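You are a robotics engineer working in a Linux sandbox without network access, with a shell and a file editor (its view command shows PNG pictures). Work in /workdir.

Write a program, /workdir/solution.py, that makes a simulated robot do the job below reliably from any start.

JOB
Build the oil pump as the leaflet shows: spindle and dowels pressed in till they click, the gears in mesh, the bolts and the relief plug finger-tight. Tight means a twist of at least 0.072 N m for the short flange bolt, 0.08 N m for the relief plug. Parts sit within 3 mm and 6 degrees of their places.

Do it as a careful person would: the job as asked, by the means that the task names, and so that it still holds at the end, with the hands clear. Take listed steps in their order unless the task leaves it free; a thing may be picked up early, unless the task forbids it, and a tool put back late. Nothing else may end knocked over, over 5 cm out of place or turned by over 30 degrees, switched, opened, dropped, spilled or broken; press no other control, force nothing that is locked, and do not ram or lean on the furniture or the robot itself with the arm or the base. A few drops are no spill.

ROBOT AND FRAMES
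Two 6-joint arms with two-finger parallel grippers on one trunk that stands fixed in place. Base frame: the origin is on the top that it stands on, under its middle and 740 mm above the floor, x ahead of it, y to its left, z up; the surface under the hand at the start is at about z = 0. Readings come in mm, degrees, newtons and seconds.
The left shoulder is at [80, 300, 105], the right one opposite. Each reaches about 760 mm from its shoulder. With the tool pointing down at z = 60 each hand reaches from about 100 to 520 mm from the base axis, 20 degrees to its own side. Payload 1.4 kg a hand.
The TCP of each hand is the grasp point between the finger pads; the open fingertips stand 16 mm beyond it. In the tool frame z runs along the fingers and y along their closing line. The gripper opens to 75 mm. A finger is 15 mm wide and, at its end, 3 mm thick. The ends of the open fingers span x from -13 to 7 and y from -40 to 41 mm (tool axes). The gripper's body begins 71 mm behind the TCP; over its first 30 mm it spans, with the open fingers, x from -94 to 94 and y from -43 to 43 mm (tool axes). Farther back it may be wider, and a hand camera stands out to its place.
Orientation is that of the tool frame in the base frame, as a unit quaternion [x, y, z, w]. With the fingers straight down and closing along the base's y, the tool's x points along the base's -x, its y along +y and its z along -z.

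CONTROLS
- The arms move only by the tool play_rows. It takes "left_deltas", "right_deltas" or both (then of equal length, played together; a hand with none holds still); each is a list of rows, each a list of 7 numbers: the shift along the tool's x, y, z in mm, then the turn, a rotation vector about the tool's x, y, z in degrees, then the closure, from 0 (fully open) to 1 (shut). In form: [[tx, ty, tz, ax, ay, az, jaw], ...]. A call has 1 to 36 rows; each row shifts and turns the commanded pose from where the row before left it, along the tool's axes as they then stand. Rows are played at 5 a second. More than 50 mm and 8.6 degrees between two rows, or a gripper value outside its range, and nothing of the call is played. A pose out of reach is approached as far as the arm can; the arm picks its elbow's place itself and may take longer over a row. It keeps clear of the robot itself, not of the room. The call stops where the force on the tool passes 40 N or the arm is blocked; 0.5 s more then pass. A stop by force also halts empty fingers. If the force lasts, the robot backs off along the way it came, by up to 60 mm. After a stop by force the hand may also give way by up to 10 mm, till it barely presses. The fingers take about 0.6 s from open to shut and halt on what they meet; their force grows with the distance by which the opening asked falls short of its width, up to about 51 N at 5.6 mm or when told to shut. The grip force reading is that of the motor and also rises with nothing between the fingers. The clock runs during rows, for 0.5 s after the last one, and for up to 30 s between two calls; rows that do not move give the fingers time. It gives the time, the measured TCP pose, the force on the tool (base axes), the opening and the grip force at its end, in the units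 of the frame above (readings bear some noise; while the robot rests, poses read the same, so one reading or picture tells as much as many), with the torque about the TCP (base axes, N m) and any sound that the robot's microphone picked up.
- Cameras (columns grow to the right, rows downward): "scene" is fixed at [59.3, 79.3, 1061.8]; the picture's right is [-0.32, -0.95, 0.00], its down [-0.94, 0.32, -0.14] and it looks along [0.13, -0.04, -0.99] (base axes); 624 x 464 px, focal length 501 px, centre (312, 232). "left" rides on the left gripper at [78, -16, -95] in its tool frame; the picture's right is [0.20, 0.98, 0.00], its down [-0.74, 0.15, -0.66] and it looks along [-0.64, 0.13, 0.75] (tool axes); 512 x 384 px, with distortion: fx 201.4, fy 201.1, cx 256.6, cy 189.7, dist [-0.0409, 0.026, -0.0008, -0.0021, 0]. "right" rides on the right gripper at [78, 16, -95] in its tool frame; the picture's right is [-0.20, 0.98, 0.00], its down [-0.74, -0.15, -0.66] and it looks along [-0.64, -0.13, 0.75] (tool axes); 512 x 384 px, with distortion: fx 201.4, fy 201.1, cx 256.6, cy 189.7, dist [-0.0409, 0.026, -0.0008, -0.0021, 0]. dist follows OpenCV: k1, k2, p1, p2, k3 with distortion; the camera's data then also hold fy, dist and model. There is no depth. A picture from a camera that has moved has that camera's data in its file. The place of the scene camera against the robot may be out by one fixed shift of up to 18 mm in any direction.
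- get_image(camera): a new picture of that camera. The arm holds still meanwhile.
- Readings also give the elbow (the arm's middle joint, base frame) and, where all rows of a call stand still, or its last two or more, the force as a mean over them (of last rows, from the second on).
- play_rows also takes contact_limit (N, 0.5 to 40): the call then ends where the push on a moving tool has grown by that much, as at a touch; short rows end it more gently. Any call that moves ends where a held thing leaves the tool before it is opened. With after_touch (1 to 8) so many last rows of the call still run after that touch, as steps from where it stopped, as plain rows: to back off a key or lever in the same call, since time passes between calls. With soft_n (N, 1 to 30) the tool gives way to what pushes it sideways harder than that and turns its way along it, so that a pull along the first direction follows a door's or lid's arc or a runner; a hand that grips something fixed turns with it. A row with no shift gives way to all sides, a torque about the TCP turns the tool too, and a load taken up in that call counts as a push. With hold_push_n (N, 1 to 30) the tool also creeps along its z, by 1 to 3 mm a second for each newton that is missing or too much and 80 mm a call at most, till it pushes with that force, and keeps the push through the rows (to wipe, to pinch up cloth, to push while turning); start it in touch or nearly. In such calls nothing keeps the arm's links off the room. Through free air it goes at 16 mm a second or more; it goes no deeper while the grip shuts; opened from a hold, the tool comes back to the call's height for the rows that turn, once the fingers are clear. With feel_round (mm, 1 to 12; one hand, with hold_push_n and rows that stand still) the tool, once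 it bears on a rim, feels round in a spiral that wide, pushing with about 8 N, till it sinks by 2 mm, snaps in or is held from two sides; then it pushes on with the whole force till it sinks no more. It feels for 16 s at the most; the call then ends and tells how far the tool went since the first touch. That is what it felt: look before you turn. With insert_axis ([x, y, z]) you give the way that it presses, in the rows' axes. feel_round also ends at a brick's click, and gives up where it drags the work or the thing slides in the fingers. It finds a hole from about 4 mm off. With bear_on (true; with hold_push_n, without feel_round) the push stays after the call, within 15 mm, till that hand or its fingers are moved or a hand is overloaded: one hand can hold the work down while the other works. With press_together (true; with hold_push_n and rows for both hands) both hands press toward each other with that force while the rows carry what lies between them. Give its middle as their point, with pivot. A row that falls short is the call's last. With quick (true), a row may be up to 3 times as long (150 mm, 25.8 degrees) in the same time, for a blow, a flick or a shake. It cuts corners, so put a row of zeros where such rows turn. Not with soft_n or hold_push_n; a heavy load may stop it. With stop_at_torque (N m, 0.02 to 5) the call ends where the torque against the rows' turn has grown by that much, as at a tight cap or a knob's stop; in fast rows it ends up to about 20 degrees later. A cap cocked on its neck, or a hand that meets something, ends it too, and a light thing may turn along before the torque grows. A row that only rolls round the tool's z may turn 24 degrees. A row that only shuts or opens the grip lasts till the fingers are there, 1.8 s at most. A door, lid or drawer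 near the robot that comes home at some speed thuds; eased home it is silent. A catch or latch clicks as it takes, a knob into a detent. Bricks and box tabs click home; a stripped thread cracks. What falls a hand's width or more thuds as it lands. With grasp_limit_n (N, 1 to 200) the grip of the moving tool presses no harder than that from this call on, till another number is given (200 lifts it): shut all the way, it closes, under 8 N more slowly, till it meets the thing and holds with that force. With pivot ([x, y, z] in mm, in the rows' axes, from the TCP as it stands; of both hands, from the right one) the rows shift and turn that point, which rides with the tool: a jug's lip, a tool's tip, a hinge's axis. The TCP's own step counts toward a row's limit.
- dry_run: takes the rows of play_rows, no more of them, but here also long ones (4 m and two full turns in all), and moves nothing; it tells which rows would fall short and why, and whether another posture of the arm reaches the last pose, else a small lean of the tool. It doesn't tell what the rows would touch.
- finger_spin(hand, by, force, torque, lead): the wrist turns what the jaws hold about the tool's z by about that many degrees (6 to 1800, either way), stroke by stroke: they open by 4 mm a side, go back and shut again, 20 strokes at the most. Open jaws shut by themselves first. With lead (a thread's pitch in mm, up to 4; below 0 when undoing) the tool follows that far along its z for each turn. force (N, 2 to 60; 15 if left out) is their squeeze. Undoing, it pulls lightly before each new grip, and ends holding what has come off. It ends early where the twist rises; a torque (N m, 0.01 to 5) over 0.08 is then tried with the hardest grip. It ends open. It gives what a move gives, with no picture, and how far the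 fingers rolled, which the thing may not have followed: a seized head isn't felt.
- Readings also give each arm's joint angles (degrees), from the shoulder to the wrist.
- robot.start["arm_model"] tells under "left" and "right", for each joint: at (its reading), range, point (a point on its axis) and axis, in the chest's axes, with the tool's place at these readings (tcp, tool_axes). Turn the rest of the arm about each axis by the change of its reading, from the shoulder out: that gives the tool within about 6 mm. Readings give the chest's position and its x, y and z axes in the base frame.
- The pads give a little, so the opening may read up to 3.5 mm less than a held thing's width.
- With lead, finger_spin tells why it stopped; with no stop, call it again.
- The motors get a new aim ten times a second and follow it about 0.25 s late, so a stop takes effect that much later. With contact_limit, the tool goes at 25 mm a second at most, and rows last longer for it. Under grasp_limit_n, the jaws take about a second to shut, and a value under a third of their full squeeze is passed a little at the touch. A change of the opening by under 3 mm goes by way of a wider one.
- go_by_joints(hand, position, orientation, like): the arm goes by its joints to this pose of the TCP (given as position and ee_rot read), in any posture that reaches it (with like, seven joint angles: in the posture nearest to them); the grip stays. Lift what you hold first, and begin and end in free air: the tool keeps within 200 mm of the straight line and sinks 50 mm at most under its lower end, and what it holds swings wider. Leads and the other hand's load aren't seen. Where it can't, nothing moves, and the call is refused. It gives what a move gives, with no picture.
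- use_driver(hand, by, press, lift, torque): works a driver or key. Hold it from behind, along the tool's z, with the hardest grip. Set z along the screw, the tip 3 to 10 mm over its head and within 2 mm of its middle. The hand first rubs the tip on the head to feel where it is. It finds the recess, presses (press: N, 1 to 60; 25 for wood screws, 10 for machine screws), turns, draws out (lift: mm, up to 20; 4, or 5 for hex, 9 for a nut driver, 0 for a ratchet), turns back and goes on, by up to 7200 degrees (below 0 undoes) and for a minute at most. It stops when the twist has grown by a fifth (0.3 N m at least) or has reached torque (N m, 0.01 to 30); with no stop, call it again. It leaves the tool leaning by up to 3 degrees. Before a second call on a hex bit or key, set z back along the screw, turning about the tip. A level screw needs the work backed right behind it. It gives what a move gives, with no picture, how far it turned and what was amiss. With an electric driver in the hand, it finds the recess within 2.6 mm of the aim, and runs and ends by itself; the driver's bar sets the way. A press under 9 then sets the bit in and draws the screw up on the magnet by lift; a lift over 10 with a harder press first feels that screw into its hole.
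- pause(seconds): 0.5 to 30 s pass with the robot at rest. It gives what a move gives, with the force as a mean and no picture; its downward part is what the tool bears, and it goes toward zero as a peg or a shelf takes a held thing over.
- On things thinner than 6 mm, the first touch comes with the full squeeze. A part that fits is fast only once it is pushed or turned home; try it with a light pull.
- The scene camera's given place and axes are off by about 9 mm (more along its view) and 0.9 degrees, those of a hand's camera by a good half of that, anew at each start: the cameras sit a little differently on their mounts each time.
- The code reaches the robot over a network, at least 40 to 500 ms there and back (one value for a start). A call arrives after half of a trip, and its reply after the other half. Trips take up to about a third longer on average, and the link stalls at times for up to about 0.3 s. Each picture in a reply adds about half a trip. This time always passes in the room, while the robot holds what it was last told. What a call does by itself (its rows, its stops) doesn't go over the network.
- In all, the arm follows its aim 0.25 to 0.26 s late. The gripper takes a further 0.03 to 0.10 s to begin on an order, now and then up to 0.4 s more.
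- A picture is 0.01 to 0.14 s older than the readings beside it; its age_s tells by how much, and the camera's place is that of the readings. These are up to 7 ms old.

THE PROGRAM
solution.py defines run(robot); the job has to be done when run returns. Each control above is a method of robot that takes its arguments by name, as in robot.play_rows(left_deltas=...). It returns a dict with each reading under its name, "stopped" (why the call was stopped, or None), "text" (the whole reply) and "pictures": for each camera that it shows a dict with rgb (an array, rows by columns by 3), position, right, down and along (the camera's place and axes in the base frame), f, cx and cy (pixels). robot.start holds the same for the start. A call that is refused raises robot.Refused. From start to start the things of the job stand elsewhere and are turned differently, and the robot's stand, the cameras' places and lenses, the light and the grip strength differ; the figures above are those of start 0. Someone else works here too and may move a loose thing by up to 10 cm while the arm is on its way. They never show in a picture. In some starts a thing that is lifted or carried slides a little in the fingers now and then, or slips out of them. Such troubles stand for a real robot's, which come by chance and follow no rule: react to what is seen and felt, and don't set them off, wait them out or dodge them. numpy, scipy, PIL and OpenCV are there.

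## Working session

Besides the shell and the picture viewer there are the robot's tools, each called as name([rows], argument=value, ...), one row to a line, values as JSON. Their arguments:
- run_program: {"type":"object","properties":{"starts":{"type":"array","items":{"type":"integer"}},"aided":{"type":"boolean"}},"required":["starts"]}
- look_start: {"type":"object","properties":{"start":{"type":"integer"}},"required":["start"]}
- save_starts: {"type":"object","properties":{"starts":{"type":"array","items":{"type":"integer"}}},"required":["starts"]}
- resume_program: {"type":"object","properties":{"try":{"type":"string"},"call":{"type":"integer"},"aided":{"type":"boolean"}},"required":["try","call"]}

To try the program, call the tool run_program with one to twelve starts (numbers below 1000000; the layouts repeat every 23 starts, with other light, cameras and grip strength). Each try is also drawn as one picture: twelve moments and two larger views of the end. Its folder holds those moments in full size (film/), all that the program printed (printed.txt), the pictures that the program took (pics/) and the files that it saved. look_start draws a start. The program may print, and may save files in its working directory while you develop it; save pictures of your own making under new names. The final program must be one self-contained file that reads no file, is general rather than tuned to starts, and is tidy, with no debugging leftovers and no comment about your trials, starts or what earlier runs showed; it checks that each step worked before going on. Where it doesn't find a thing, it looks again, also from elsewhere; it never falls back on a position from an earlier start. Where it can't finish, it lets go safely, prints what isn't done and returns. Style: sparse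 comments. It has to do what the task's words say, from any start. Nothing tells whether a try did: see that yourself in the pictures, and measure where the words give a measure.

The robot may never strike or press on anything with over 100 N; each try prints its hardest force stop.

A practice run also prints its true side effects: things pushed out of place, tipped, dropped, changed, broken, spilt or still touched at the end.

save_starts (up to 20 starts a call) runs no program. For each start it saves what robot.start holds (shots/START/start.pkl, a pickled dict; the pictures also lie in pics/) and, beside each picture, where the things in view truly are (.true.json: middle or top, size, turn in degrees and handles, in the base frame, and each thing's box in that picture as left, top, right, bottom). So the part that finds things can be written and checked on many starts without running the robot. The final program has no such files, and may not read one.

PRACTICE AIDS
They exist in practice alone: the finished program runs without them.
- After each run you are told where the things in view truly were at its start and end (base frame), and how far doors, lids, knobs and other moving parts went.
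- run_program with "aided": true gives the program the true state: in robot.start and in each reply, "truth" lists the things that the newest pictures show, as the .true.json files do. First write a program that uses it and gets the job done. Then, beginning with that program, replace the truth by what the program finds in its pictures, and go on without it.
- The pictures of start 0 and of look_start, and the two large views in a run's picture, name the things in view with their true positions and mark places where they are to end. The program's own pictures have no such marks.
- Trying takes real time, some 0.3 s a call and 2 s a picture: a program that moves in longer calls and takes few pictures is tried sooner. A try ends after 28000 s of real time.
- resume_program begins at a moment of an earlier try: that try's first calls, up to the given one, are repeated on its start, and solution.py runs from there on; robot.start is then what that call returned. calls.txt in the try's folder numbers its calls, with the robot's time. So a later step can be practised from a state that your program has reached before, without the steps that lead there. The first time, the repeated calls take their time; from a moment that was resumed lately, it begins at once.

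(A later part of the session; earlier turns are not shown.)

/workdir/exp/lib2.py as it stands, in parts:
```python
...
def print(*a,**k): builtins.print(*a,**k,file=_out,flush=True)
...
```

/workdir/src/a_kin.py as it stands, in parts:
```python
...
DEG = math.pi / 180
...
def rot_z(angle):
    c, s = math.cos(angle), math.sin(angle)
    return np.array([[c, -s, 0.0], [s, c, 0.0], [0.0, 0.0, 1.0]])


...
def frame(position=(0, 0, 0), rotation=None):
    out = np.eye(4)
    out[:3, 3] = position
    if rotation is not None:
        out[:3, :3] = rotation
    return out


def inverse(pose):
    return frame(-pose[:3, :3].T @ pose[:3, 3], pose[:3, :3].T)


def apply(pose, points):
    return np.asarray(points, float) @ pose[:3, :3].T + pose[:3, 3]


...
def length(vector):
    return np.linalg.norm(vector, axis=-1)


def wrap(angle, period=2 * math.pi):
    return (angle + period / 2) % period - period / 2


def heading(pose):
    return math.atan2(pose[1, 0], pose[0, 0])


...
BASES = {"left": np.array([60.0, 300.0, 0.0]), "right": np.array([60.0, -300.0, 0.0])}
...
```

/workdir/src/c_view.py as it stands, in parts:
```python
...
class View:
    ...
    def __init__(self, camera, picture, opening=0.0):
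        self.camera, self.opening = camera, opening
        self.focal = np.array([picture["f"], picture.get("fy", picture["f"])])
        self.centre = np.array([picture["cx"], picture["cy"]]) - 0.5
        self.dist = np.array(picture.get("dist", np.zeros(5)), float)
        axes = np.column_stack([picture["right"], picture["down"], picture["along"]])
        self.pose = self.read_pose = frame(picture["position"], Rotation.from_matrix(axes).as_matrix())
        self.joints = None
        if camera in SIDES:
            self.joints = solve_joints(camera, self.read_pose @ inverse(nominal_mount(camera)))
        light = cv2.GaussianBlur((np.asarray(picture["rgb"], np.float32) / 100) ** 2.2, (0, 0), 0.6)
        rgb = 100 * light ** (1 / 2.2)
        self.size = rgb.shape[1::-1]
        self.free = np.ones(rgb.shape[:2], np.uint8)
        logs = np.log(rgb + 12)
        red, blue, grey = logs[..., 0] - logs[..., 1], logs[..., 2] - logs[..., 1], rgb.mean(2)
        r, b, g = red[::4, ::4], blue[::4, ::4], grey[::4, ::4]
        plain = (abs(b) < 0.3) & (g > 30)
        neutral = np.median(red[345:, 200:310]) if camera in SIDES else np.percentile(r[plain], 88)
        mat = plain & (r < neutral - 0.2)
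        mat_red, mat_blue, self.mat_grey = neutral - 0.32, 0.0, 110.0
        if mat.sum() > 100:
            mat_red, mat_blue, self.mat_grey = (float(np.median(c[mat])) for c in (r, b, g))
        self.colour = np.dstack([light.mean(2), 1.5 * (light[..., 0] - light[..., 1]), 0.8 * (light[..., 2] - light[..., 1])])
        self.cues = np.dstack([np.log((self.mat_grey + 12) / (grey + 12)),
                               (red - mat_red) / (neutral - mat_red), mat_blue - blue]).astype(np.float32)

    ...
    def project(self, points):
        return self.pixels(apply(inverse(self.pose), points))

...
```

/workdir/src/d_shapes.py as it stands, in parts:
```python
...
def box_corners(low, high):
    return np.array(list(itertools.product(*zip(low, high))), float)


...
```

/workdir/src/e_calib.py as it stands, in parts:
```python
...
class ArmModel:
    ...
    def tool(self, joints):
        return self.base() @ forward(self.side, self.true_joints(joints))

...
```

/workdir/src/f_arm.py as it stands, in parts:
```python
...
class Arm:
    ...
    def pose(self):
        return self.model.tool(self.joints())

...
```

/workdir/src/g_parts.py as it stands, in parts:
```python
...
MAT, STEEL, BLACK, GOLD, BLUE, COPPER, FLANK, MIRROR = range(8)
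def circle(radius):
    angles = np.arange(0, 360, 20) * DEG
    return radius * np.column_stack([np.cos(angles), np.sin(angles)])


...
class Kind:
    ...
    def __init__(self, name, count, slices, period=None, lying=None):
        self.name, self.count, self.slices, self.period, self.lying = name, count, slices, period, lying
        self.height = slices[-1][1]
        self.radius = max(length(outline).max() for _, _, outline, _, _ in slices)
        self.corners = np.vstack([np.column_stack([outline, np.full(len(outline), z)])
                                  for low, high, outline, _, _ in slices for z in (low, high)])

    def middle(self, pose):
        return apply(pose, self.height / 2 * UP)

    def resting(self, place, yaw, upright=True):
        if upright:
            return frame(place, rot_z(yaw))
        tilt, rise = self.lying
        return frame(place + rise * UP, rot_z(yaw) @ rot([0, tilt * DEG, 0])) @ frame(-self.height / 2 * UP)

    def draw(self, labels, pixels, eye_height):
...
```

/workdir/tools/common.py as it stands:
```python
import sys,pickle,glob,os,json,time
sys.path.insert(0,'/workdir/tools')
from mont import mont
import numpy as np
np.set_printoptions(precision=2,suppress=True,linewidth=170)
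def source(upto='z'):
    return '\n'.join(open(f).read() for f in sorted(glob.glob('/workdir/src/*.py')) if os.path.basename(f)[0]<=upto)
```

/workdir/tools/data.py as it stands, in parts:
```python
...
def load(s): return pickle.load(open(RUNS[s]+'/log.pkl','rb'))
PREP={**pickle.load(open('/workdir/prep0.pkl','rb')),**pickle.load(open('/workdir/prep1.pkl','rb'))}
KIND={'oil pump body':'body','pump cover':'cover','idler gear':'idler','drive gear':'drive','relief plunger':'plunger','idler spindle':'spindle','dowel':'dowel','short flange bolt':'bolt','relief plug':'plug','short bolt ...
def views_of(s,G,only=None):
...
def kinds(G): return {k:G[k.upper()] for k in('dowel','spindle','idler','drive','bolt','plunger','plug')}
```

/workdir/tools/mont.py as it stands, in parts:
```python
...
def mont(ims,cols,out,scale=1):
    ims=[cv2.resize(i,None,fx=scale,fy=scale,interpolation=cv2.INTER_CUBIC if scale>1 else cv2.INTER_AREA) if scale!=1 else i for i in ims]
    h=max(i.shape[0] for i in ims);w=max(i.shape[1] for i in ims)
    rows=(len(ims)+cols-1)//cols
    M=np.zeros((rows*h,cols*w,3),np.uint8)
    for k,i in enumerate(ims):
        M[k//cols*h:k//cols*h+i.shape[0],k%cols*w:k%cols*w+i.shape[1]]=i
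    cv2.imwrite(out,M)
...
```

View /workdir/v/a.png

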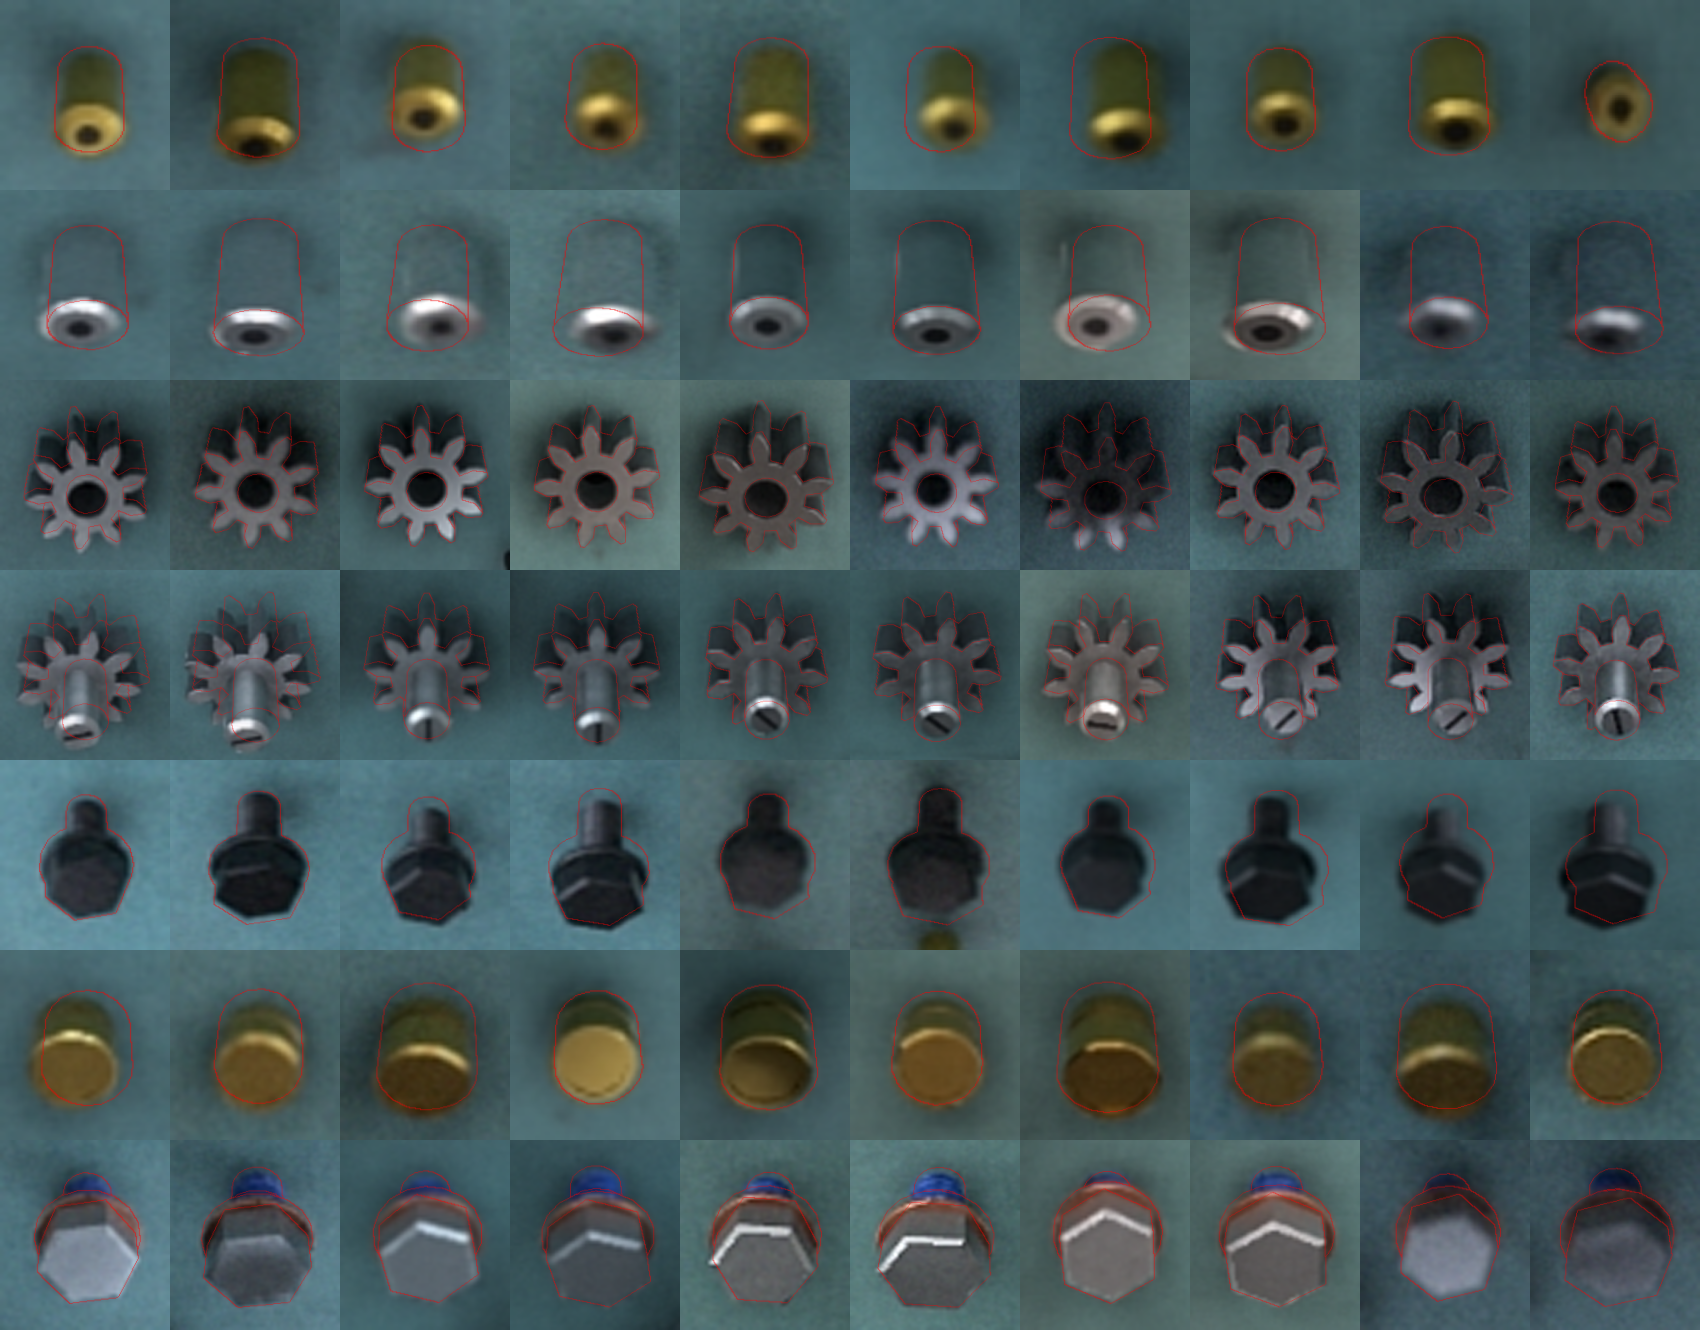

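```bash
cd /workdir && cat >> src/g_parts.py <<'E'


def evidence(cues):
    """For each material, from -1 to 1, how much more a pixel looks like it than like the mat."""
    dark, solid, yellow = np.moveaxis(cues, -1, 0)
    mat = ((solid < 0.25) & (dark < 0.55) & (abs(yellow) < 0.08)).astype(np.float32)
    dark = dark - cv2.GaussianBlur(mat * dark, (0, 0), 7) / (cv2.GaussianBlur(mat, (0, 0), 7) + 0.02)
    tinted = 4 * np.maximum(abs(yellow) - 0.08, 0)
    black = (dark + 0.5 * np.minimum(solid, 1)) / 0.9 - tinted
    steel = np.minimum(solid / 0.95, 1) - 1.5 * np.maximum(dark - 0.3, 0) - np.maximum(solid - 1.15, 0) - tinted
    amounts = [0 * dark + 0.5, steel, black, yellow / 0.46, -yellow / 0.34, solid / 1.6 - tinted / 2, black, steel]
    return 2 * np.clip(amounts, 0, 1) - 1


class Patch:
    """The piece of a picture round a place, enlarged, to compare drawn parts with."""

    def __init__(self, view, place, radius, cell=0.3):
        self.view = view
        pixels = view.project(place + radius * np.vstack([np.eye(3), -np.eye(3), box_corners([-0.6] * 3, [0.6] * 3)]))
        self.low = np.clip(pixels.min(0), 0, np.subtract(view.size, 4)).astype(int)
        high = np.clip(pixels.max(0), self.low + 4, view.size).astype(int)
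        cut = np.s_[self.low[1]:high[1], self.low[0]:high[0]]
        self.zoom = int(np.clip(round(length(place - view.pose[:3, 3]) / view.focal[0] / cell), 2, 4))
        gains = evidence(view.cues[cut])
        gains[[STEEL, FLANK, MIRROR]] *= view.plain[cut]
        self.free = cv2.resize(view.free[cut], None, fx=self.zoom, fy=self.zoom, interpolation=cv2.INTER_NEAREST)
        self.gains = np.array([cv2.resize(cv2.GaussianBlur(gain * view.free[cut], (0, 0), 0.6), None, fx=self.zoom, fy=self.zoom)
                               for gain in gains])

    def compare(self, kind, pose):
        """The evidence for a part in this pose and the most that there could be, in pixels."""
        pixels = (self.view.project(apply(pose, kind.corners)) - self.low + 0.5) * self.zoom - 0.5
        low, high = (np.clip(bound, 0, self.free.shape[::-1]).astype(int) for bound in (pixels.min(0), pixels.max(0) + 2))
        if (high <= low).any():
            return np.zeros(2)
        cut = np.s_[low[1]:high[1], low[0]:high[0]]
        labels = np.zeros((high - low)[::-1], np.uint8)
        kind.draw(labels, pixels - low, (self.view.pose[:3, 3] - pose[:3, 3]) @ pose[:3, 2])
        labels *= self.free[cut]
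        total = np.zeros(2)
        for material in kind.materials:
            inside = labels == material
            weight = {FLANK: 0.3, MIRROR: 1 - abs(pose[2, 2])}.get(material, 1.0)
            total += weight * np.array([self.gains[material][cut][inside].sum(), np.count_nonzero(inside)])
        return total / self.zoom ** 2


def fit_part(kind, patches, posed, starts, steps, doubt=None, effort=150):
    """Tunes the numbers that posed turns into a pose; gives them, the evidence and its most."""
    def totals(numbers):
        return sum(patch.compare(kind, posed(numbers)) for patch in patches)

    def cost(numbers):
        return (doubt(numbers) if doubt else 0) - totals(numbers)[0]

    numbers = min(np.array(starts, float), key=cost)
    for size in (1.0, -0.3):
        simplex = numbers + size * np.vstack([np.zeros(len(steps)), np.diag(steps)])
        options = dict(initial_simplex=simplex, maxfev=effort // 2, xatol=0.02, fatol=0.2)
        numbers = optimize.minimize(cost, numbers, method="Nelder-Mead", options=options).x
    return numbers, *totals(numbers)
E
python - <<'E'
import re
p='/workdir/src/g_parts.py';s=open(p).read()
s=s.replace("""        self.height = slices[-1][1]
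""","""        self.height = slices[-1][1]
        self.materials = {material for piece in slices for material in piece[3:]}
""");open(p,'w').write(s)
p='/workdir/src/c_view.py';s=open(p).read()
s=s.replace("""        self.free = np.ones(rgb.shape[:2], np.uint8)
""","""        self.free, self.plain = np.ones((2, *rgb.shape[:2]), np.uint8)
""");open(p,'w').write(s)
E
cd tools; cat > t2.py <<'E'
from data import *
exec(source('g'))
K=kinds(globals());res={k:[] for k in K};ims={k:[] for k in K};T=0
for s in range(23,46):
    prev=None
    for v in views_of(s,globals(),lambda d:d['tag'] not in('park','survey')):
        for k,P,t in v.truth:
            if k not in K or t['tilt']>5 or KIND.get(v.tag.replace(' near',''))!=k or length(P[:2,3]-v.tool[:2,3])>15: continue
            kd=K[k];t0=time.time();pa=[Patch(v,kd.middle(P),kd.radius+kd.height/2+8)]
            posed=lambda n:kd.resting(P[:3,3]+[n[0],n[1],0],n[2]/10 if kd.period else 0)
            st=[[1,-1,y] for y in np.arange(4)*kd.period*2.5] if kd.period else [[1,-1]]
            n,sc,mx=fit_part(kd,pa,posed,st,[2,2,2][:len(st[0])]);T+=time.time()-t0
            e=np.r_[rot_z(heading(v.tool)).T[:2,:2]@n[:2],wrap(n[2]/10-heading(P),kd.period)/DEG if kd.period else 0]
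            if 'near' in v.tag and prev: res[k].append(np.r_[prev[0],e,e-prev[0],prev[1],sc/mx,sc])
            prev=(e,sc/mx)
            if len(ims[k])<10:
                px=v.project(apply(posed(n),kd.corners));lo=np.floor(px.min(0)).astype(int)-8;hi=np.ceil(px.max(0)).astype(int)+8
                lab=np.zeros((hi-lo)[::-1]*4,np.uint8);kd.draw(lab,(px-lo+.5)*4-.5,v.pose[2,3])
                im=cv2.resize(v.rgb[lo[1]:hi[1],lo[0]:hi[0],::-1],None,fx=4,fy=4,interpolation=cv2.INTER_CUBIC)
                b=(lab!=np.roll(lab,1,0))|(lab!=np.roll(lab,1,1));im[b]=im[b]*.5+np.array([0,0,127]);ims[k].append(cv2.resize(im,(170,190),interpolation=cv2.INTER_AREA))
for k,r in res.items():
    r=np.array(r);print(k,len(r));print('  mean',r.mean(0));print('  sd  ',r.std(0));print('  minq',r[:,-3:].min(0),'max',abs(r[:,:9]).max(0))
print(T)
mont(sum(ims.values(),[]),10,'/workdir/v/a.png')
E
python t2.py
```

```text
dowel 35
  mean [ -0.74  -0.26   0.    -0.5   -0.34   0.     0.24  -0.09   0.     0.65   0.7  278.18]
  sd   [ 1.04  0.92  0.    1.36  0.98  0.    0.56  0.45  0.    0.04  0.04 42.85]
  minq [  0.58   0.62 212.8 ] max [3.28 2.19 0.   3.9  2.16 0.   1.57 1.25 0.  ]
spindle 18
  mean [ 0.31 -0.12  0.    0.49 -0.25  0.    0.19 -0.13  0.    0.65  0.41 88.52]
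  sd   [ 0.99  1.31  0.    1.09  1.38  0.    0.47  0.39  0.    0.06  0.18 41.49]
  minq [ 0.53  0.05 11.78] max [1.82 2.7  0.   2.66 3.44 0.   1.11 0.74 0.  ]
idler 15
  mean [  -0.48   -0.27   -0.18   -0.49   -0.26   -0.09   -0.01    0.02    0.09    0.77    0.75 1109.25]
  sd   [  1.3    0.66   0.61   1.37   0.74   0.56   0.79   0.28   0.34   0.03   0.06 149.59]
  minq [  0.73   0.56 765.41] max [3.71 1.54 1.64 2.47 1.42 1.29 1.43 0.68 0.75]
drive 22
  mean [ -0.     0.    -0.1   -0.02  -0.03   0.17  -0.02  -0.03   0.27   0.69   0.68 777.9 ]
  sd   [ 1.78  1.13  0.5   1.89  1.11  0.38  0.3   0.29  0.35  0.04  0.04 93.6 ]
  minq [  0.63   0.59 633.8 ] max [4.13 3.83 1.08 4.35 3.94 0.89 0.58 0.67 0.96]
bolt 61
  mean [ -0.39  -0.14  -3.81  -0.48  -0.09  -0.61  -0.09   0.05   3.19   0.7    0.7  466.97]
  sd   [ 1.24  1.23 12.66  1.35  1.34 14.39  0.48  0.45 16.45  0.05  0.06 60.96]
  minq [  0.6    0.58 360.35] max [ 3.73  3.69 29.84  4.86  3.61 28.61  1.26  0.96 49.2 ]
plunger 16
  mean [ -1.56  -0.16   0.    -1.63  -0.24   0.    -0.07  -0.08   0.     0.69   0.72 494.67]
  sd   [ 0.85  0.86  0.    1.31  0.87  0.    0.62  0.36  0.    0.03  0.02 55.83]
  minq [  0.63   0.67 406.35] max [2.75 1.83 0.   3.65 1.59 0.   1.33 0.59 0.  ]
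plug 20
  mean [ -1.33  -0.46   0.02  -1.63  -0.38  -0.7   -0.3    0.08  -0.72   0.66   0.61 692.45]
  sd   [  0.77   1.14   7.     0.75   1.06   5.11   0.37   0.38   7.08   0.03   0.07 101.34]
  minq [  0.6    0.43 457.26] max [ 2.94  3.28 19.92  3.21  2.9  16.92  0.97  0.84 18.86]
17.302833795547485
```

```bash
cd /workdir/tools && cat > t1.py <<'E'
from data import *
exec(source('g'))
ims=[]
for s in (33,39):
    for v in views_of(s,globals(),lambda d:d['tag']=='survey'):
        if v.i not in (2,3,5,11,13,10): continue
        L=[t for t in load(s)[0]['truth'] if t['name']=='leaflet'][0]
        P=PREP[s]['gauge']@frame([*L['centre'][:2],0],rot_z(L['yaw']*DEG))@frame([0,-96.5,0])
        im=cv2.resize(v.rgb[...,::-1],None,fx=1.25,fy=1.25,interpolation=cv2.INTER_CUBIC)
        pts=list(apply(P,[[x,0,0] for x in range(-210,211,15)]+[[a*210,.463*z,z] for z in range(0,260,15) for a in(-1,1)]))
        for b in BASES.values(): pts+=[b+[x,y,0] for x in(-36,36) for y in range(-100,101,20)]
        pts+=[[*p,0] for p in circle(54)]
        for p in pts:
            if apply(inverse(v.pose),p)[2]>20: cv2.circle(im,tuple(((v.project(p)+.5)*1.25).astype(int)),1,(0,0,255),-1)
        ims.append(im)
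mont(ims[:9],3,'/workdir/v/a.png')
E
python t1.py
```

```text
(no output)
```

View /workdir/v/a.png

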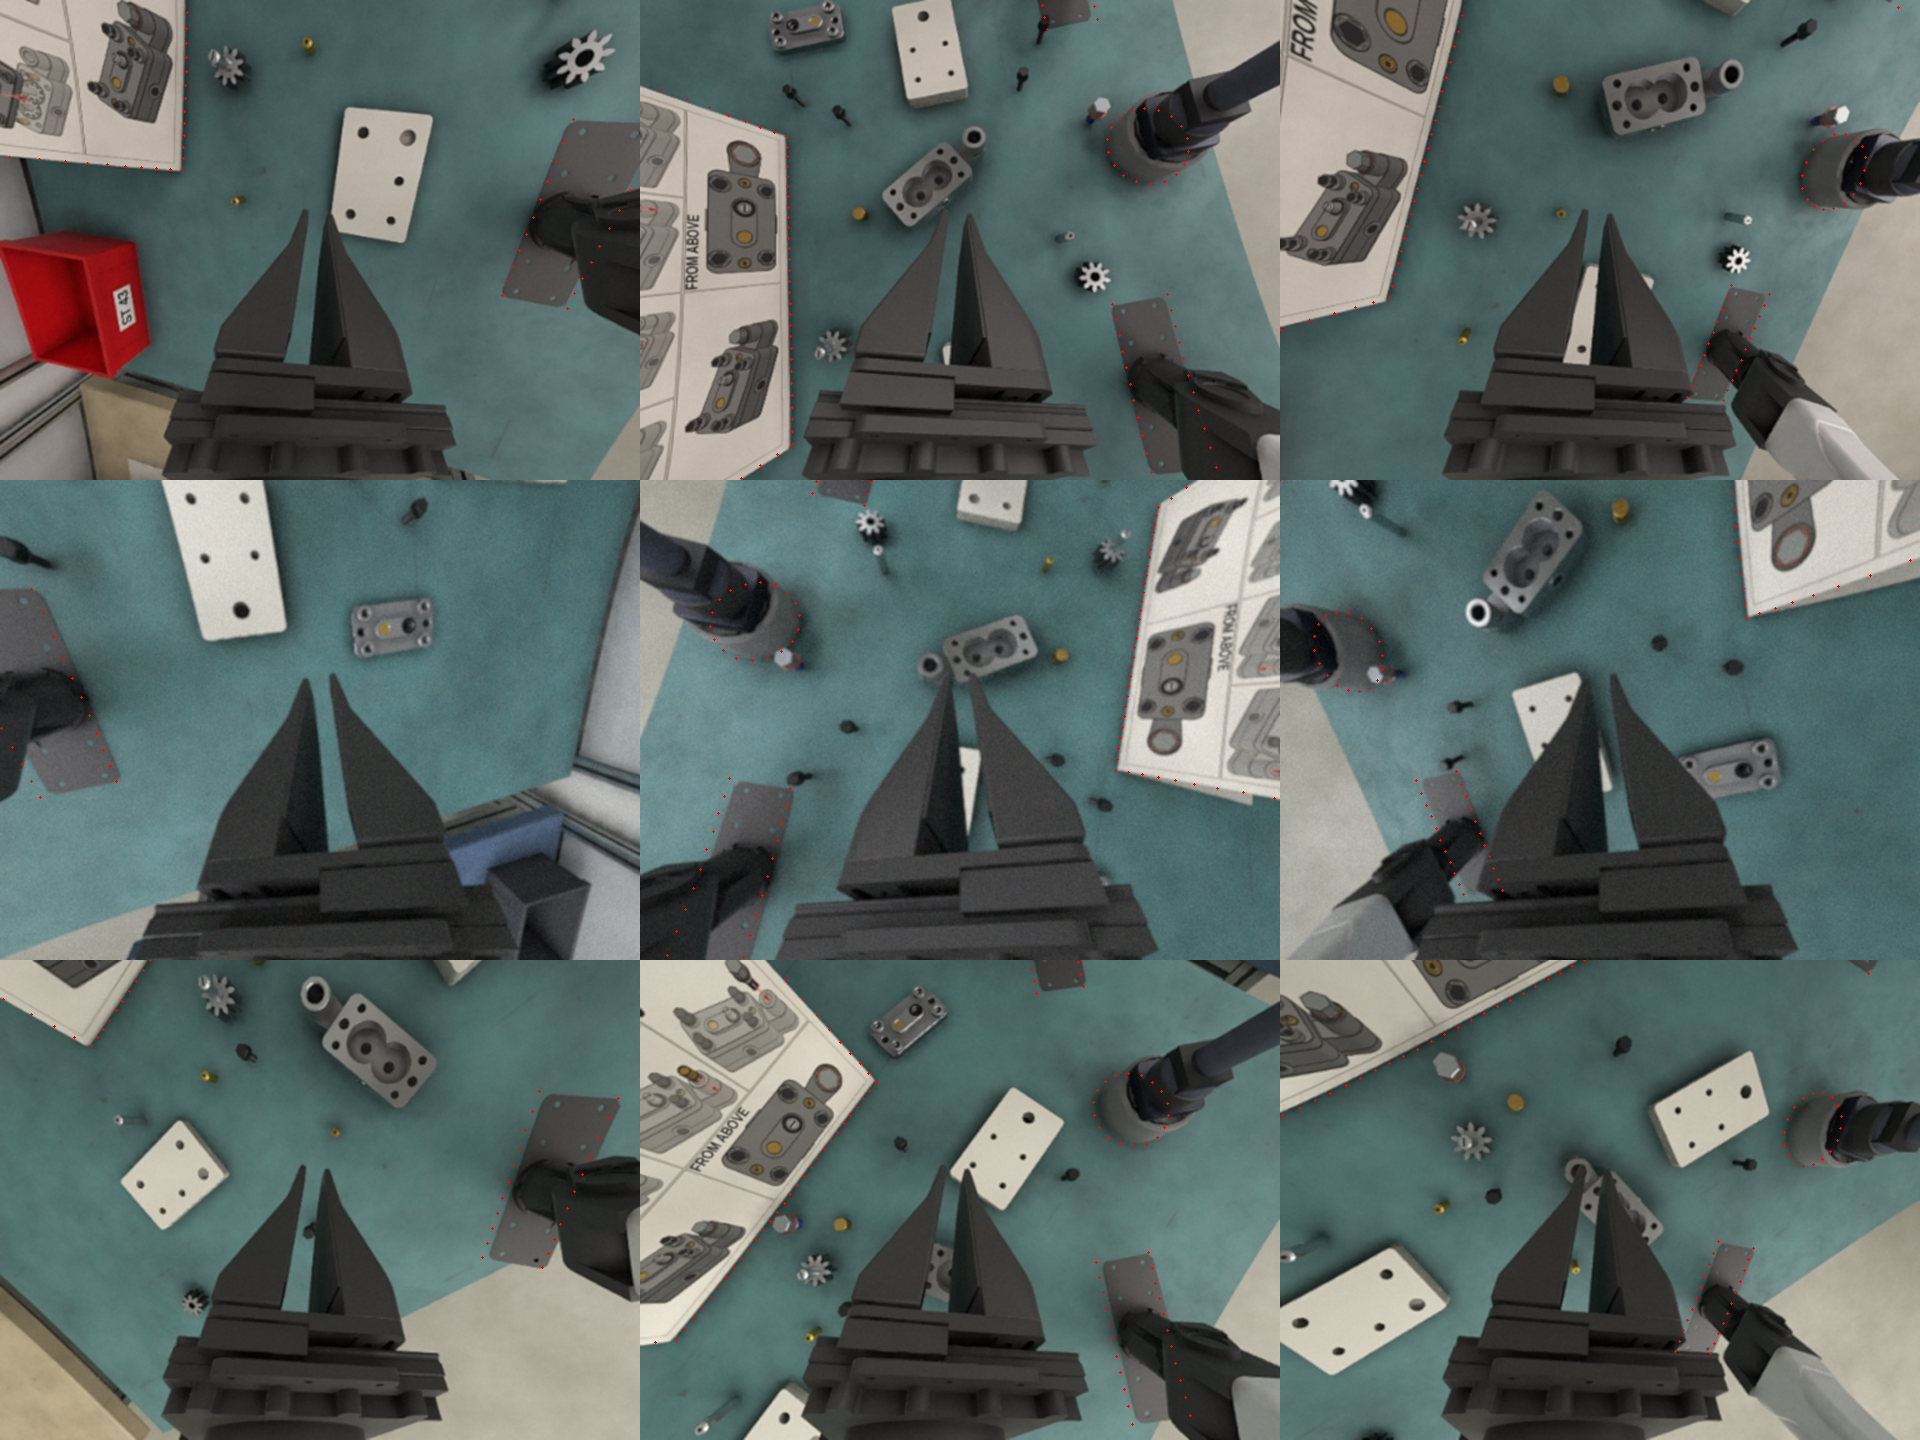

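```bash
cd /workdir && cat exp/e11.py exp/e12.py | cut -c1-260; grep -v settle runs/017_start0/out.txt | cut -c1-210 | sed -n 1,45p
```

```text
def main(R):
    R.load('/workdir/runs/016_start0/state_b3.pkl');a=R.arms['right'];N='short flange bolt'
    R.sightings.pop();R.adjust((100,6,4,4));st(a,frame());R.spots['oil pump body']=R.sightings[-1].spot
    BIG['oil pump body']=(cover_edges().moved(frame([0,0,34.3]))+ring(78,0,49.5,8.5,DARK),-19.5)
    p=a.pose()[:3,3].copy();lo=heading(a.pose())+math.pi;hi=lo+math.pi;z=70;jo=1-28/75;jc=1-10/75
    script(a,[(None,jo),(None,jo)]+arc(a,p,lo,hi,z,z,22.5,jo),quick=True)
    H,T=over(R,'right',(-39,-20),70,hi,high=0);p=H[:3,3]
    script(a,[(None,jc)]+arc(a,p,hi,lo,z-1,z-1,22.5,jc),quick=True,grasp_limit_n=200,stop_at_torque=0.12);st(a,H,'turn')
    script(a,[(None,jo)]+arc(a,p,lo,hi,z,z,22.5,jo),quick=True);st(a,H,'back')
    script(a,[(None,jc)]+arc(a,p,hi,lo,z-1,z-1,6,jc),stop_at_torque=0.12);st(a,H,'turn');tr(R,R.pic('right','spun'),N,'oil pump body')
    a.command=a.read_pose();a.set_jaw(28);y=heading(a.pose())+math.pi;settle(a,hand_down([*p[:2],69.5],y));a.set_jaw(0)
    for i in range(8):
        script(a,arc(a,p,y-i*1.5*DEG,y-(i+1)*1.5*DEG,68,68,1,1)+[(None,1)]*2);print('   ',i,a.reading('wrist_torque')[2],a.width(),(a.joints()-solve_joints('right',a.command))[5]/DEG,[k for k in R.last if 'mean' in k])
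        if i%3==1: tr(R,R.pic('right','spun'),N,'oil pump body')
    a.set_jaw(28);line(a,at(aimed(a),100));R.go('right',np.array([-60,-10,95,80,0,0])*DEG);R.save('t')
    a=R.arms['left'];N='relief plunger';pick(R,'left',N,0,11,40)
    H,T=over(R,'left',(78,0),80,high=100);seek(a,T,77,H)
    for z in (71,67,63): line(a,at(T,z),2,1);st(a,H)
    tr(R,R.pic('left','in'),N);press(a,T,0,H);leave(R,a,T,30,N);R.go('left',np.array([60,-10,95,80,0,0])*DEG);R.save('p')
    a=R.arms['left'];N='relief plug';pick(R,'left',N,0,29,45,hexyaw(R,'left',N,0)+60*DEG,lift=100)
    H,T=over(R,'left',(78,0),98,high=112);seek(a,T,95,H)
    for z in (86,80,74,68): line(a,at(T,z),2,1);st(a,H)
    tr(R,R.pic('left','in'),N,'relief plunger')
    for F in(4,7,10,4): press(a,T,F,H)
    tr(R,R.pic('left','in'),N,'relief plunger');R.save('p2')
    p=H[:3,3];y=heading(a.pose())+math.pi;z=a.pose()[2,3];jo=1-36/75;jc=1-16/75;lo,hi=y-90*DEG,y+90*DEG
    script(a,arc(a,p,y,lo,z-5,z-5,15,1),quick=True);st(a,H)
    for k in range(14):
        script(a,[(aim(a,hand_down([*p[:2],z],lo)),a.jaw),(None,jo)]+arc(a,p,lo,hi,z,z,22.5,jo),quick=True);st(a,H,'back')
        r=script(a,[(None,jc)]+arc(a,p,hi,lo,z-2,z-2.7,22.5,jc),quick=True,stop_at_torque=0.12);z-=0.75;st(a,H,'turn')
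        if k%3==0 or r['stopped']: tr(R,R.pic('left','spun'),N,'oil pump body')
        if r['stopped'] or abs(wrap(heading(a.pose())+math.pi-lo))>0.1: break
def main(R):
    R.load('/workdir/runs/017_start0/state_p.pkl')
    BIG['oil pump body']=(cover_edges().moved(frame([0,0,34.3]))+ring(78,0,49.5,8.5,DARK),-19.5)
    a=R.arms['left'];N='relief plug';pick(R,'left',N,0,29,45,hexyaw(R,'left',N,0)-60*DEG,lift=85)
    H,T=over(R,'left',(78,0),98,high=112);seek(a,T,95,H)
    for z in (86,80,74,68): line(a,at(T,z),2,1);st(a,H)
    tr(R,R.pic('left','in'),N,'relief plunger')
    for F in(4,7,10,4): press(a,T,F,H)
    tr(R,R.pic('left','in'),N,'relief plunger');R.save('p2')
    if a.width()<10: return
    p=H[:3,3];y=heading(a.pose())+math.pi;z=a.pose()[2,3];jo=1-36/75;jc=1-16/75;lo,hi=y-90*DEG,y+90*DEG
    script(a,arc(a,p,y,lo,z-5,z-5,15,1),quick=True);st(a,H)
    for k in range(14):
        script(a,[(aim(a,hand_down([*p[:2],z],lo)),a.jaw),(None,jo)]+arc(a,p,lo,hi,z,z,22.5,jo),quick=True);st(a,H,'back')
        r=script(a,[(None,jc)]+arc(a,p,hi,lo,z-2,z-2.7,22.5,jc),quick=True,stop_at_torque=0.12);z-=0.75;st(a,H,'turn')
        if k%3==0 or r['stopped']: tr(R,R.pic('left','spun'),N,'oil pump body')
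        if r['stopped'] or abs(wrap(heading(a.pose())+math.pi-lo))>0.1: break
    a.command=a.read_pose();a.set_jaw(36);y=heading(a.pose())+math.pi;z=a.pose()[2,3];settle(a,hand_down([*p[:2],z],y));a.set_jaw(0)
    for i in range(5):
        script(a,arc(a,p,y-i*1.5*DEG,y-(i+1)*1.5*DEG,z,z,1,1)+[(None,1)]*2);print('   ',i,a.reading('wrist_torque')[2],a.width(),(a.joints()-solve_joints('left',a.command))[5]/DEG)
        if i%3==1: tr(R,R.pic('left','spun'),N,'oil pump body')
    leave(R,a,aimed(a),36,N)
misfits 27 [ 1.44  4.75 13.55] [ 8.03 13.55  4.74  0.3 ]
 n 251 t 435.6 pos [276.78   1.75  73.35] tilt [0.12 0.64] yaw 144.9 cmd [279.28   1.05  68.65] F [1.5 0.7 1.2] M [0.01 0.   0.05] w 12.4 9.2
misfits 28 [ 1.45  4.74 13.55] [13.55  4.73  0.3   0.58]
body moved [ 0.64 -1.97] direct [-0.16 -0.16 35.39] [0.07 0.27 0.14]
turn n 258 t 450.7 pos [ 0.63 -0.04 69.85] tilt [ 0.23 -0.26] yaw 89.7 cmd [-0.   -0.   68.61] F [1.99 0.63 1.3 ] M [0.   0.02 0.04] w 12.0 18.4
back n 259 t 453.5 pos [ 0.21 -0.68 69.04] tilt [-0.18 -0.04] yaw -90.6 cmd [-0.   -0.   69.61] F [-0.3  -0.45  0.3 ] M [-0.01  0.    0.02] w 28.0 0.1
   ## 260 play_rows 458.7 stopped in row 19 (right hand): the torque grew by the amount asked; the commanded pose is now the measured one ['stopped in row 19 (right hand): the torque grew by the amount asked; t
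turn n 260 t 458.7 pos [-1.9   0.82 68.48] tilt [-0.56 -0.15] yaw 165.5 cmd [-0.   -0.   68.61] F [-0.23  0.33 -0.4 ] M [-0.01  0.   -0.07] w 12.4 18.0
   truth oil pump body [285.0, 60.0, 25.0] 56.0 tilt 0 [0.0, 50.0] [19.5  0.  25. ] {}
   truth short flange bolt [425.0, -298.0, 18.0] 163.0 tilt 0 [0.0, 36.0] [-199.01 -316.26   18.  ] {}
   truth short flange bolt [101.0, -105.0, 18.0] -94.0 tilt 0 [0.0, 36.0] [-220.18   60.28   18.  ] {}
   truth short flange bolt [269.0, 0.0, 42.0] -47.0 tilt 0 [24.0, 60.0] [-39.19 -20.29  42.  ] {}
   truth short flange bolt [416.0, -41.0, 18.0] -70.0 tilt 0 [0.0, 36.0] [   9.02 -165.08   18.  ] {}
    0 0.09 12.0 1.24177736043592 ['left_mean force', 'right_mean force']
    1 0.12 12.0 1.5523703763653627 ['left_mean force', 'right_mean force']
   truth oil pump body [285.0, 60.0, 25.0] 55.0 tilt 0 [0.0, 50.0] [19.5  0.  25. ] {}
   truth short flange bolt [425.0, -298.0, 18.0] 163.0 tilt 0 [0.0, 36.0] [-193.46 -320.02   18.  ] {}
   truth short flange bolt [101.0, -105.0, 18.0] -94.0 tilt 0 [0.0, 36.0] [-221.2    56.08   18.  ] {}
   truth short flange bolt [269.0, 0.0, 42.0] -48.0 tilt 0 [24.0, 60.0] [-38.83 -21.31  42.  ] {}
   truth short flange bolt [416.0, -41.0, 18.0] -70.0 tilt 0 [0.0, 36.0] [  11.9  -165.24   18.  ] {}
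    2 0.15 12.0 1.5008658550063163 ['left_mean force', 'right_mean force']
    3 0.15 12.0 1.5772265414432896 ['left_mean force', 'right_mean force']
    4 0.15 12.0 1.4349456210732436 ['left_mean force', 'right_mean force']
   truth oil pump body [285.0, 60.0, 25.0] 54.0 tilt 0 [0.0, 50.0] [19.5  0.  25. ] {}
   truth short flange bolt [425.0, -298.0, 18.0] 163.0 tilt 0 [0.0, 36.0] [-187.84 -323.69   18.  ] {}
   truth short flange bolt [101.0, -105.0, 18.0] -94.0 tilt 0 [0.0, 36.0] [-222.14   51.87   18.  ] {}
   truth short flange bolt [267.0, 1.0, 42.0] -53.0 tilt 0 [24.0, 60.0] [-38.81 -20.12  42.  ] {}
   truth short flange bolt [416.0, -41.0, 18.0] -70.0 tilt 0 [0.0, 36.0] [  14.79 -165.35   18.  ] {}
    5 0.12 12.0 1.4133432523415201 ['left_mean force', 'right_mean force']
    6 0.1 12.0 1.1928419332278735 ['left_mean force', 'right_mean force']
    7 0.16 12.0 1.879640996828901 ['left_mean force', 'right_mean force']
   truth oil pump body [288.0, 59.0, 25.0] 51.0 tilt 0 [0.0, 50.0] [19.5  0.  25. ] {}
   truth short flange bolt [425.0, -298.0, 18.0] 163.0 tilt 0 [0.0, 36.0] [-171.72 -331.14   18.  ] {}
   truth short flange bolt [101.0, -105.0, 18.0] -94.0 tilt 0 [0.0, 36.0] [-225.63   42.12   18.  ] {}
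   truth short flange bolt [267.0, 1.0, 42.0] -57.0 tilt 0 [24.0, 60.0] [-38.79 -20.18  42.  ] {}
   truth short flange bolt [416.0, -41.0, 18.0] -70.0 tilt 0 [0.0, 36.0] [  22.34 -162.41   18.  ] {}
SAVED t call 279 time 485.7
grip n 284 t 495.9 pos [-0.22 -0.35 28.22] tilt [-0.08 -0.36] yaw 151.0 cmd [-0.  0. 27.] F [-0.9  0.5  1.4] M [0.01 0.01 0.  ] w 14.4 50.9
lift n 285 t 497.4 pos [-0.88  1.42 82.74] tilt [-0.37 -0.16] yaw 151.0 cmd [-0.  0. 85.] F [ 0.4 -0.3 -0.9] M [-0.01  0.01 -0.02] w 14.4 50.7
   truth relief plunger [293.0, 167.0, 64.0] 42.0 tilt 1 [55.0, 73.0] [106.58  64.08  64.  ] {}
misfits 29 [ 1.52  4.76 13.49] [5.04 0.26 0.57 2.7 ]
body moved [-0.42  0.7 ] direct [ 0.22  0.05 35.13] [-0.22 -0.52  0.25]
touch n 292 t 507.4 pos [ 0.08 -0.25 75.95] tilt [-0.21 -0.35] yaw 93.1 cmd [-0.    0.   74.87] F [-0.62 -0.5  -0.1 ] M [-0.01  0.02 -0.01] w 14.4 51.2
wiggle n 293 t 510.7 pos [-0.31 -0.66 70.86] tilt [-0.4  -0.18] yaw 93.2 cmd [ 0.06 -0.43 70.85] F [-0.5  -0.02 -0.7 ] M [-0.02  0.    0.02] w 14.4 51.1
 n 294 t 511.8 pos [-0.46 -0.64 70.66] tilt [-0.4  -0.18] yaw 93.2 cmd [-0.    0.   70.87] F [-0.93 -0.75 -0.6 ] M [ 0.01 -0.03 -0.01] w 14.4 51.3
```

```bash
cd /workdir && grep -v settle runs/018_start0/out.txt | cut -c1-200 | sed -e 's/tilt \[[^]]*\]//' -e 's/  */ /g' | tail -62
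```

```text
grip n 307 t 534.8 pos [ 0.53 -0.3 45.74] yaw 52.8 cmd [-0. 0. 45.] F [ 0.3 -0.2 0.1] M [-0.02 -0.02 0.01] w 18.0 50.3
lift n 308 t 536.3 pos [ 0.75 0.47 84.78] yaw 52.6 cmd [-0. 0. 85.] F [ 0. 1.1 -1.1] M [-0.04 -0.02 -0.01] w 18.0 51.5
 truth relief plug [283.0, -66.0, 58.0] 83.0 tilt 2 [39.0, 76.0] [-80.79 -74.78 58. ] {}
misfits 31 [ 1.44 4.67 13.48] [0.21 0.57 2.6 0.09]
body moved [1.09 0.71] direct [-0.02 -0.06 34.99] [-0.13 0.02 -0.01]
touch n 316 t 550.3 pos [ 1.07 -0.19 93.52] yaw 93.3 cmd [-0. 0. 93.01] F [ 0.03 -1.78 0. ] M [0.01 0.01 0. ] w 18.0 50.9
wiggle n 317 t 553.6 pos [-0.03 0.03 87.29] yaw 93.3 cmd [ 0.07 -0.56 88.4 ] F [ 0.2 0.55 -1.2 ] M [-0.01 0. -0.04] w 18.0 51.1
 n 318 t 554.9 pos [ 0.32 -0.2 86.48] yaw 93.3 cmd [-0. 0. 86.01] F [ 0.33 -0.25 -0.6 ] M [ 0.03 0.02 -0.03] w 18.0 50.9
 n 319 t 556.4 pos [ 0.54 0.53 80.34] yaw 93.4 cmd [-0. 0. 80.01] F [-0.82 1.65 -0.8 ] M [ 0. -0.01 0.01] w 18.0 51.0
 n 320 t 557.8 pos [-0.71 0.2 76.72] yaw 93.4 cmd [-0. 0. 74.01] F [ 0.58 -0.56 0. ] M [-0.02 0.04 -0.01] w 18.0 51.2
 n 321 t 559.3 pos [-0.63 -0.09 75.39] yaw 93.3 cmd [-0. 0. 68.01] F [ 1.17 -2.4 4.5 ] M [ 0.1 0.06 -0.01] w 18.0 51.4
 truth relief plunger [325.0, 105.0, 17.0] 36.0 tilt 0 [8.0, 26.0] [77.76 -0.43 17. ] {}
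 truth relief plug [325.0, 105.0, 49.0] 175.0 tilt 0 [31.0, 68.0] [77.76 -0.43 49. ] {}
press 4.0 n 323 t 560.6 pos [-0.41 -0.18 75.18] yaw 93.4 cmd [ 0.18 -1.34 67.03] F [ 0.43 -0.68 4.5 ] M [0.09 0.11 0.02] w 18.0 50.7
press 7.0 n 324 t 562.1 pos [-0.97 -0.34 75.09] yaw 93.2 cmd [ 0.31 -2.19 60.55] F [0.56 0.58 8.1 ] M [-0.11 -0.16 -0.02] w 18.0 50.7
press 10.0 n 325 t 563.6 pos [-0.8 -0.35 74.89] yaw 93.4 cmd [ 0.43 -2.93 54.17] F [ 0.3 -1.17 11.2 ] M [-0.06 -0.08 0.01] w 18.0 50.7
 K [-117.24 96.84 81.37 5.35 -2.3 7.46] [-0.04 -2.09 -1.8 3.1 -0.26 0.04]
press 4.0 n 326 t 565.1 pos [-1.01 -0.27 75.2 ] yaw 93.2 cmd [ 0.18 -1.32 66.54] F [ 0.05 -0.22 4.1 ] M [ 0. -0.04 -0.01] w 18.0 50.9
 truth relief plunger [325.0, 105.0, 17.0] 36.0 tilt 0 [8.0, 26.0] [77.76 -0.43 17. ] {}
 truth relief plug [325.0, 105.0, 49.0] 174.0 tilt 0 [31.0, 68.0] [77.76 -0.43 49. ] {}
SAVED p2 call 327 time 565.1
 n 328 t 567.2 pos [-0.65 -0.21 75.73] yaw 3.3 cmd [ 0. 0. 70.2] F [-1.08 -1.52 4.8 ] M [0.19 0.25 0.01] w 18.0 50.2
back n 329 t 570.1 pos [-1.3 -0.62 74.91] yaw -177.2 cmd [-0. 0. 75.2] F [ 0.25 -2.37 0.9 ] M [ 0.02 0.02 -0.04] w 36.0 0.0
turn n 330 t 573.2 pos [-0.29 -0.59 74.58] yaw 3.2 cmd [ 0. 0. 72.5] F [0.16 0.13 0.1 ] M [-0.12 0.06 0.07] w 18.4 19.7
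 truth oil pump body [288.0, 60.0, 25.0] 51.0 tilt 0 [0.0, 50.0] [19.5 0. 25. ] {}
 truth relief plug [325.0, 105.0, 48.0] -95.0 tilt 0 [30.0, 67.0] [77.76 -0.43 48. ] {}
back n 332 t 576.3 pos [-0.84 -0.53 73.87] yaw -176.9 cmd [-0. 0. 74.45] F [-0.01 -1.42 0.7 ] M [-0.01 -0.03 -0.03] w 36.4 0.0
turn n 333 t 579.6 pos [-0.19 -0.52 74.1 ] yaw 3.4 cmd [ 0. 0. 71.75] F [-0.58 -2.14 2.8 ] M [0.03 0.08 0.09] w 18.4 23.3
back n 334 t 582.9 pos [-1.52 -0.92 72.84] yaw -177.3 cmd [-0. 0. 73.7] F [ 1.24 -3.12 -0.1 ] M [-0.03 0.02 -0.02] w 36.4 0.1
turn n 335 t 586.3 pos [-0.11 -0.74 72.93] yaw 3.3 cmd [ 0. 0. 71.] F [ 0.54 -3.68 2.8 ] M [0.1 0.2 0.02] w 18.4 24.2
back n 336 t 589.3 pos [-1.5 -1.66 72.08] yaw -177.1 cmd [-0. 0. 72.95] F [ 1.04 -1.6 0.2 ] M [ 0. 0.01 -0.01] w 36.4 0.1
turn n 337 t 593.0 pos [-0.34 -1.27 71.71] yaw 3.7 cmd [ 0. 0. 70.25] F [ 0.86 -2.65 2.8 ] M [0.06 0.21 0.04] w 18.4 23.6
 truth oil pump body [289.0, 60.0, 25.0] 51.0 tilt 0 [0.0, 50.0] [19.5 -0. 25. ] {}
 truth relief plug [326.0, 105.0, 46.0] 86.0 tilt 0 [28.0, 64.0] [77.76 -0.43 46. ] {}
back n 339 t 596.2 pos [-0.95 -0.72 71.42] yaw -177.1 cmd [-0. 0. 72.2] F [-0.37 -3.52 -0.3 ] M [ 0.04 0.02 -0.04] w 36.4 0.0
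turn n 340 t 599.5 pos [-0.4 -0.85 71.19] yaw 3.7 cmd [ 0. 0. 69.5] F [ 0.58 -2.62 2.3 ] M [-0.07 0.1 0. ] w 18.4 24.1
back n 341 t 602.6 pos [-0.46 0.41 70.24] yaw -177.1 cmd [-0. 0. 71.45] F [-1.38 1.71 -1.1 ] M [-0.07 -0.01 -0.03] w 36.4 0.2
 ## 342 play_rows 605.4 stopped in row 7 (left hand): the torque grew by the amount asked; the commanded pose is now the measured one ['stopped in row 7 (left hand): the torque grew by the amount as
turn n 342 t 605.4 pos [-2.67 -1.52 70.28] yaw 91.1 cmd [ 0. 0. 68.75] F [-1.62 -1.18 -1.3 ] M [-0.03 -0.05 -0.08] w 18.4 24.1
 truth oil pump body [280.0, 66.0, 25.0] 37.0 tilt 0 [0.0, 50.0] [19.5 0. 25. ] {}
 truth relief plug [326.0, 102.0, 45.0] 172.0 tilt 0 [27.0, 63.0] [77.9 1.07 45. ] {}
 0 0.07 18.0 0.9521197486967368
 1 0.13 18.0 0.9167867731260846
 truth oil pump body [281.0, 67.0, 25.0] 38.0 tilt 0 [0.0, 50.0] [19.5 0. 25. ] {}
 truth relief plug [327.0, 103.0, 45.0] 171.0 tilt 0 [27.0, 63.0] [77.91 0.05 45. ] {}
 2 0.15 18.0 1.1076811675467126
 3 0.12 18.0 1.1273240755166354
 4 0.1 18.0 1.3985290914901292
 truth oil pump body [281.0, 67.0, 25.0] 38.0 tilt 0 [0.0, 50.0] [19.5 0. 25. ] {}
 truth relief plug [327.0, 103.0, 45.0] 167.0 tilt 0 [27.0, 63.0] [77.91 0.05 45. ] {}
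 truth oil pump body [281.0, 67.0, 25.0] 38.0 tilt 0 [0.0, 50.0] [19.5 0. 25. ] {}
 truth relief plug [327.0, 103.0, 45.0] 167.0 tilt 0 [27.0, 63.0] [77.91 0.05 45. ] {}
real 297.2329704761505
```

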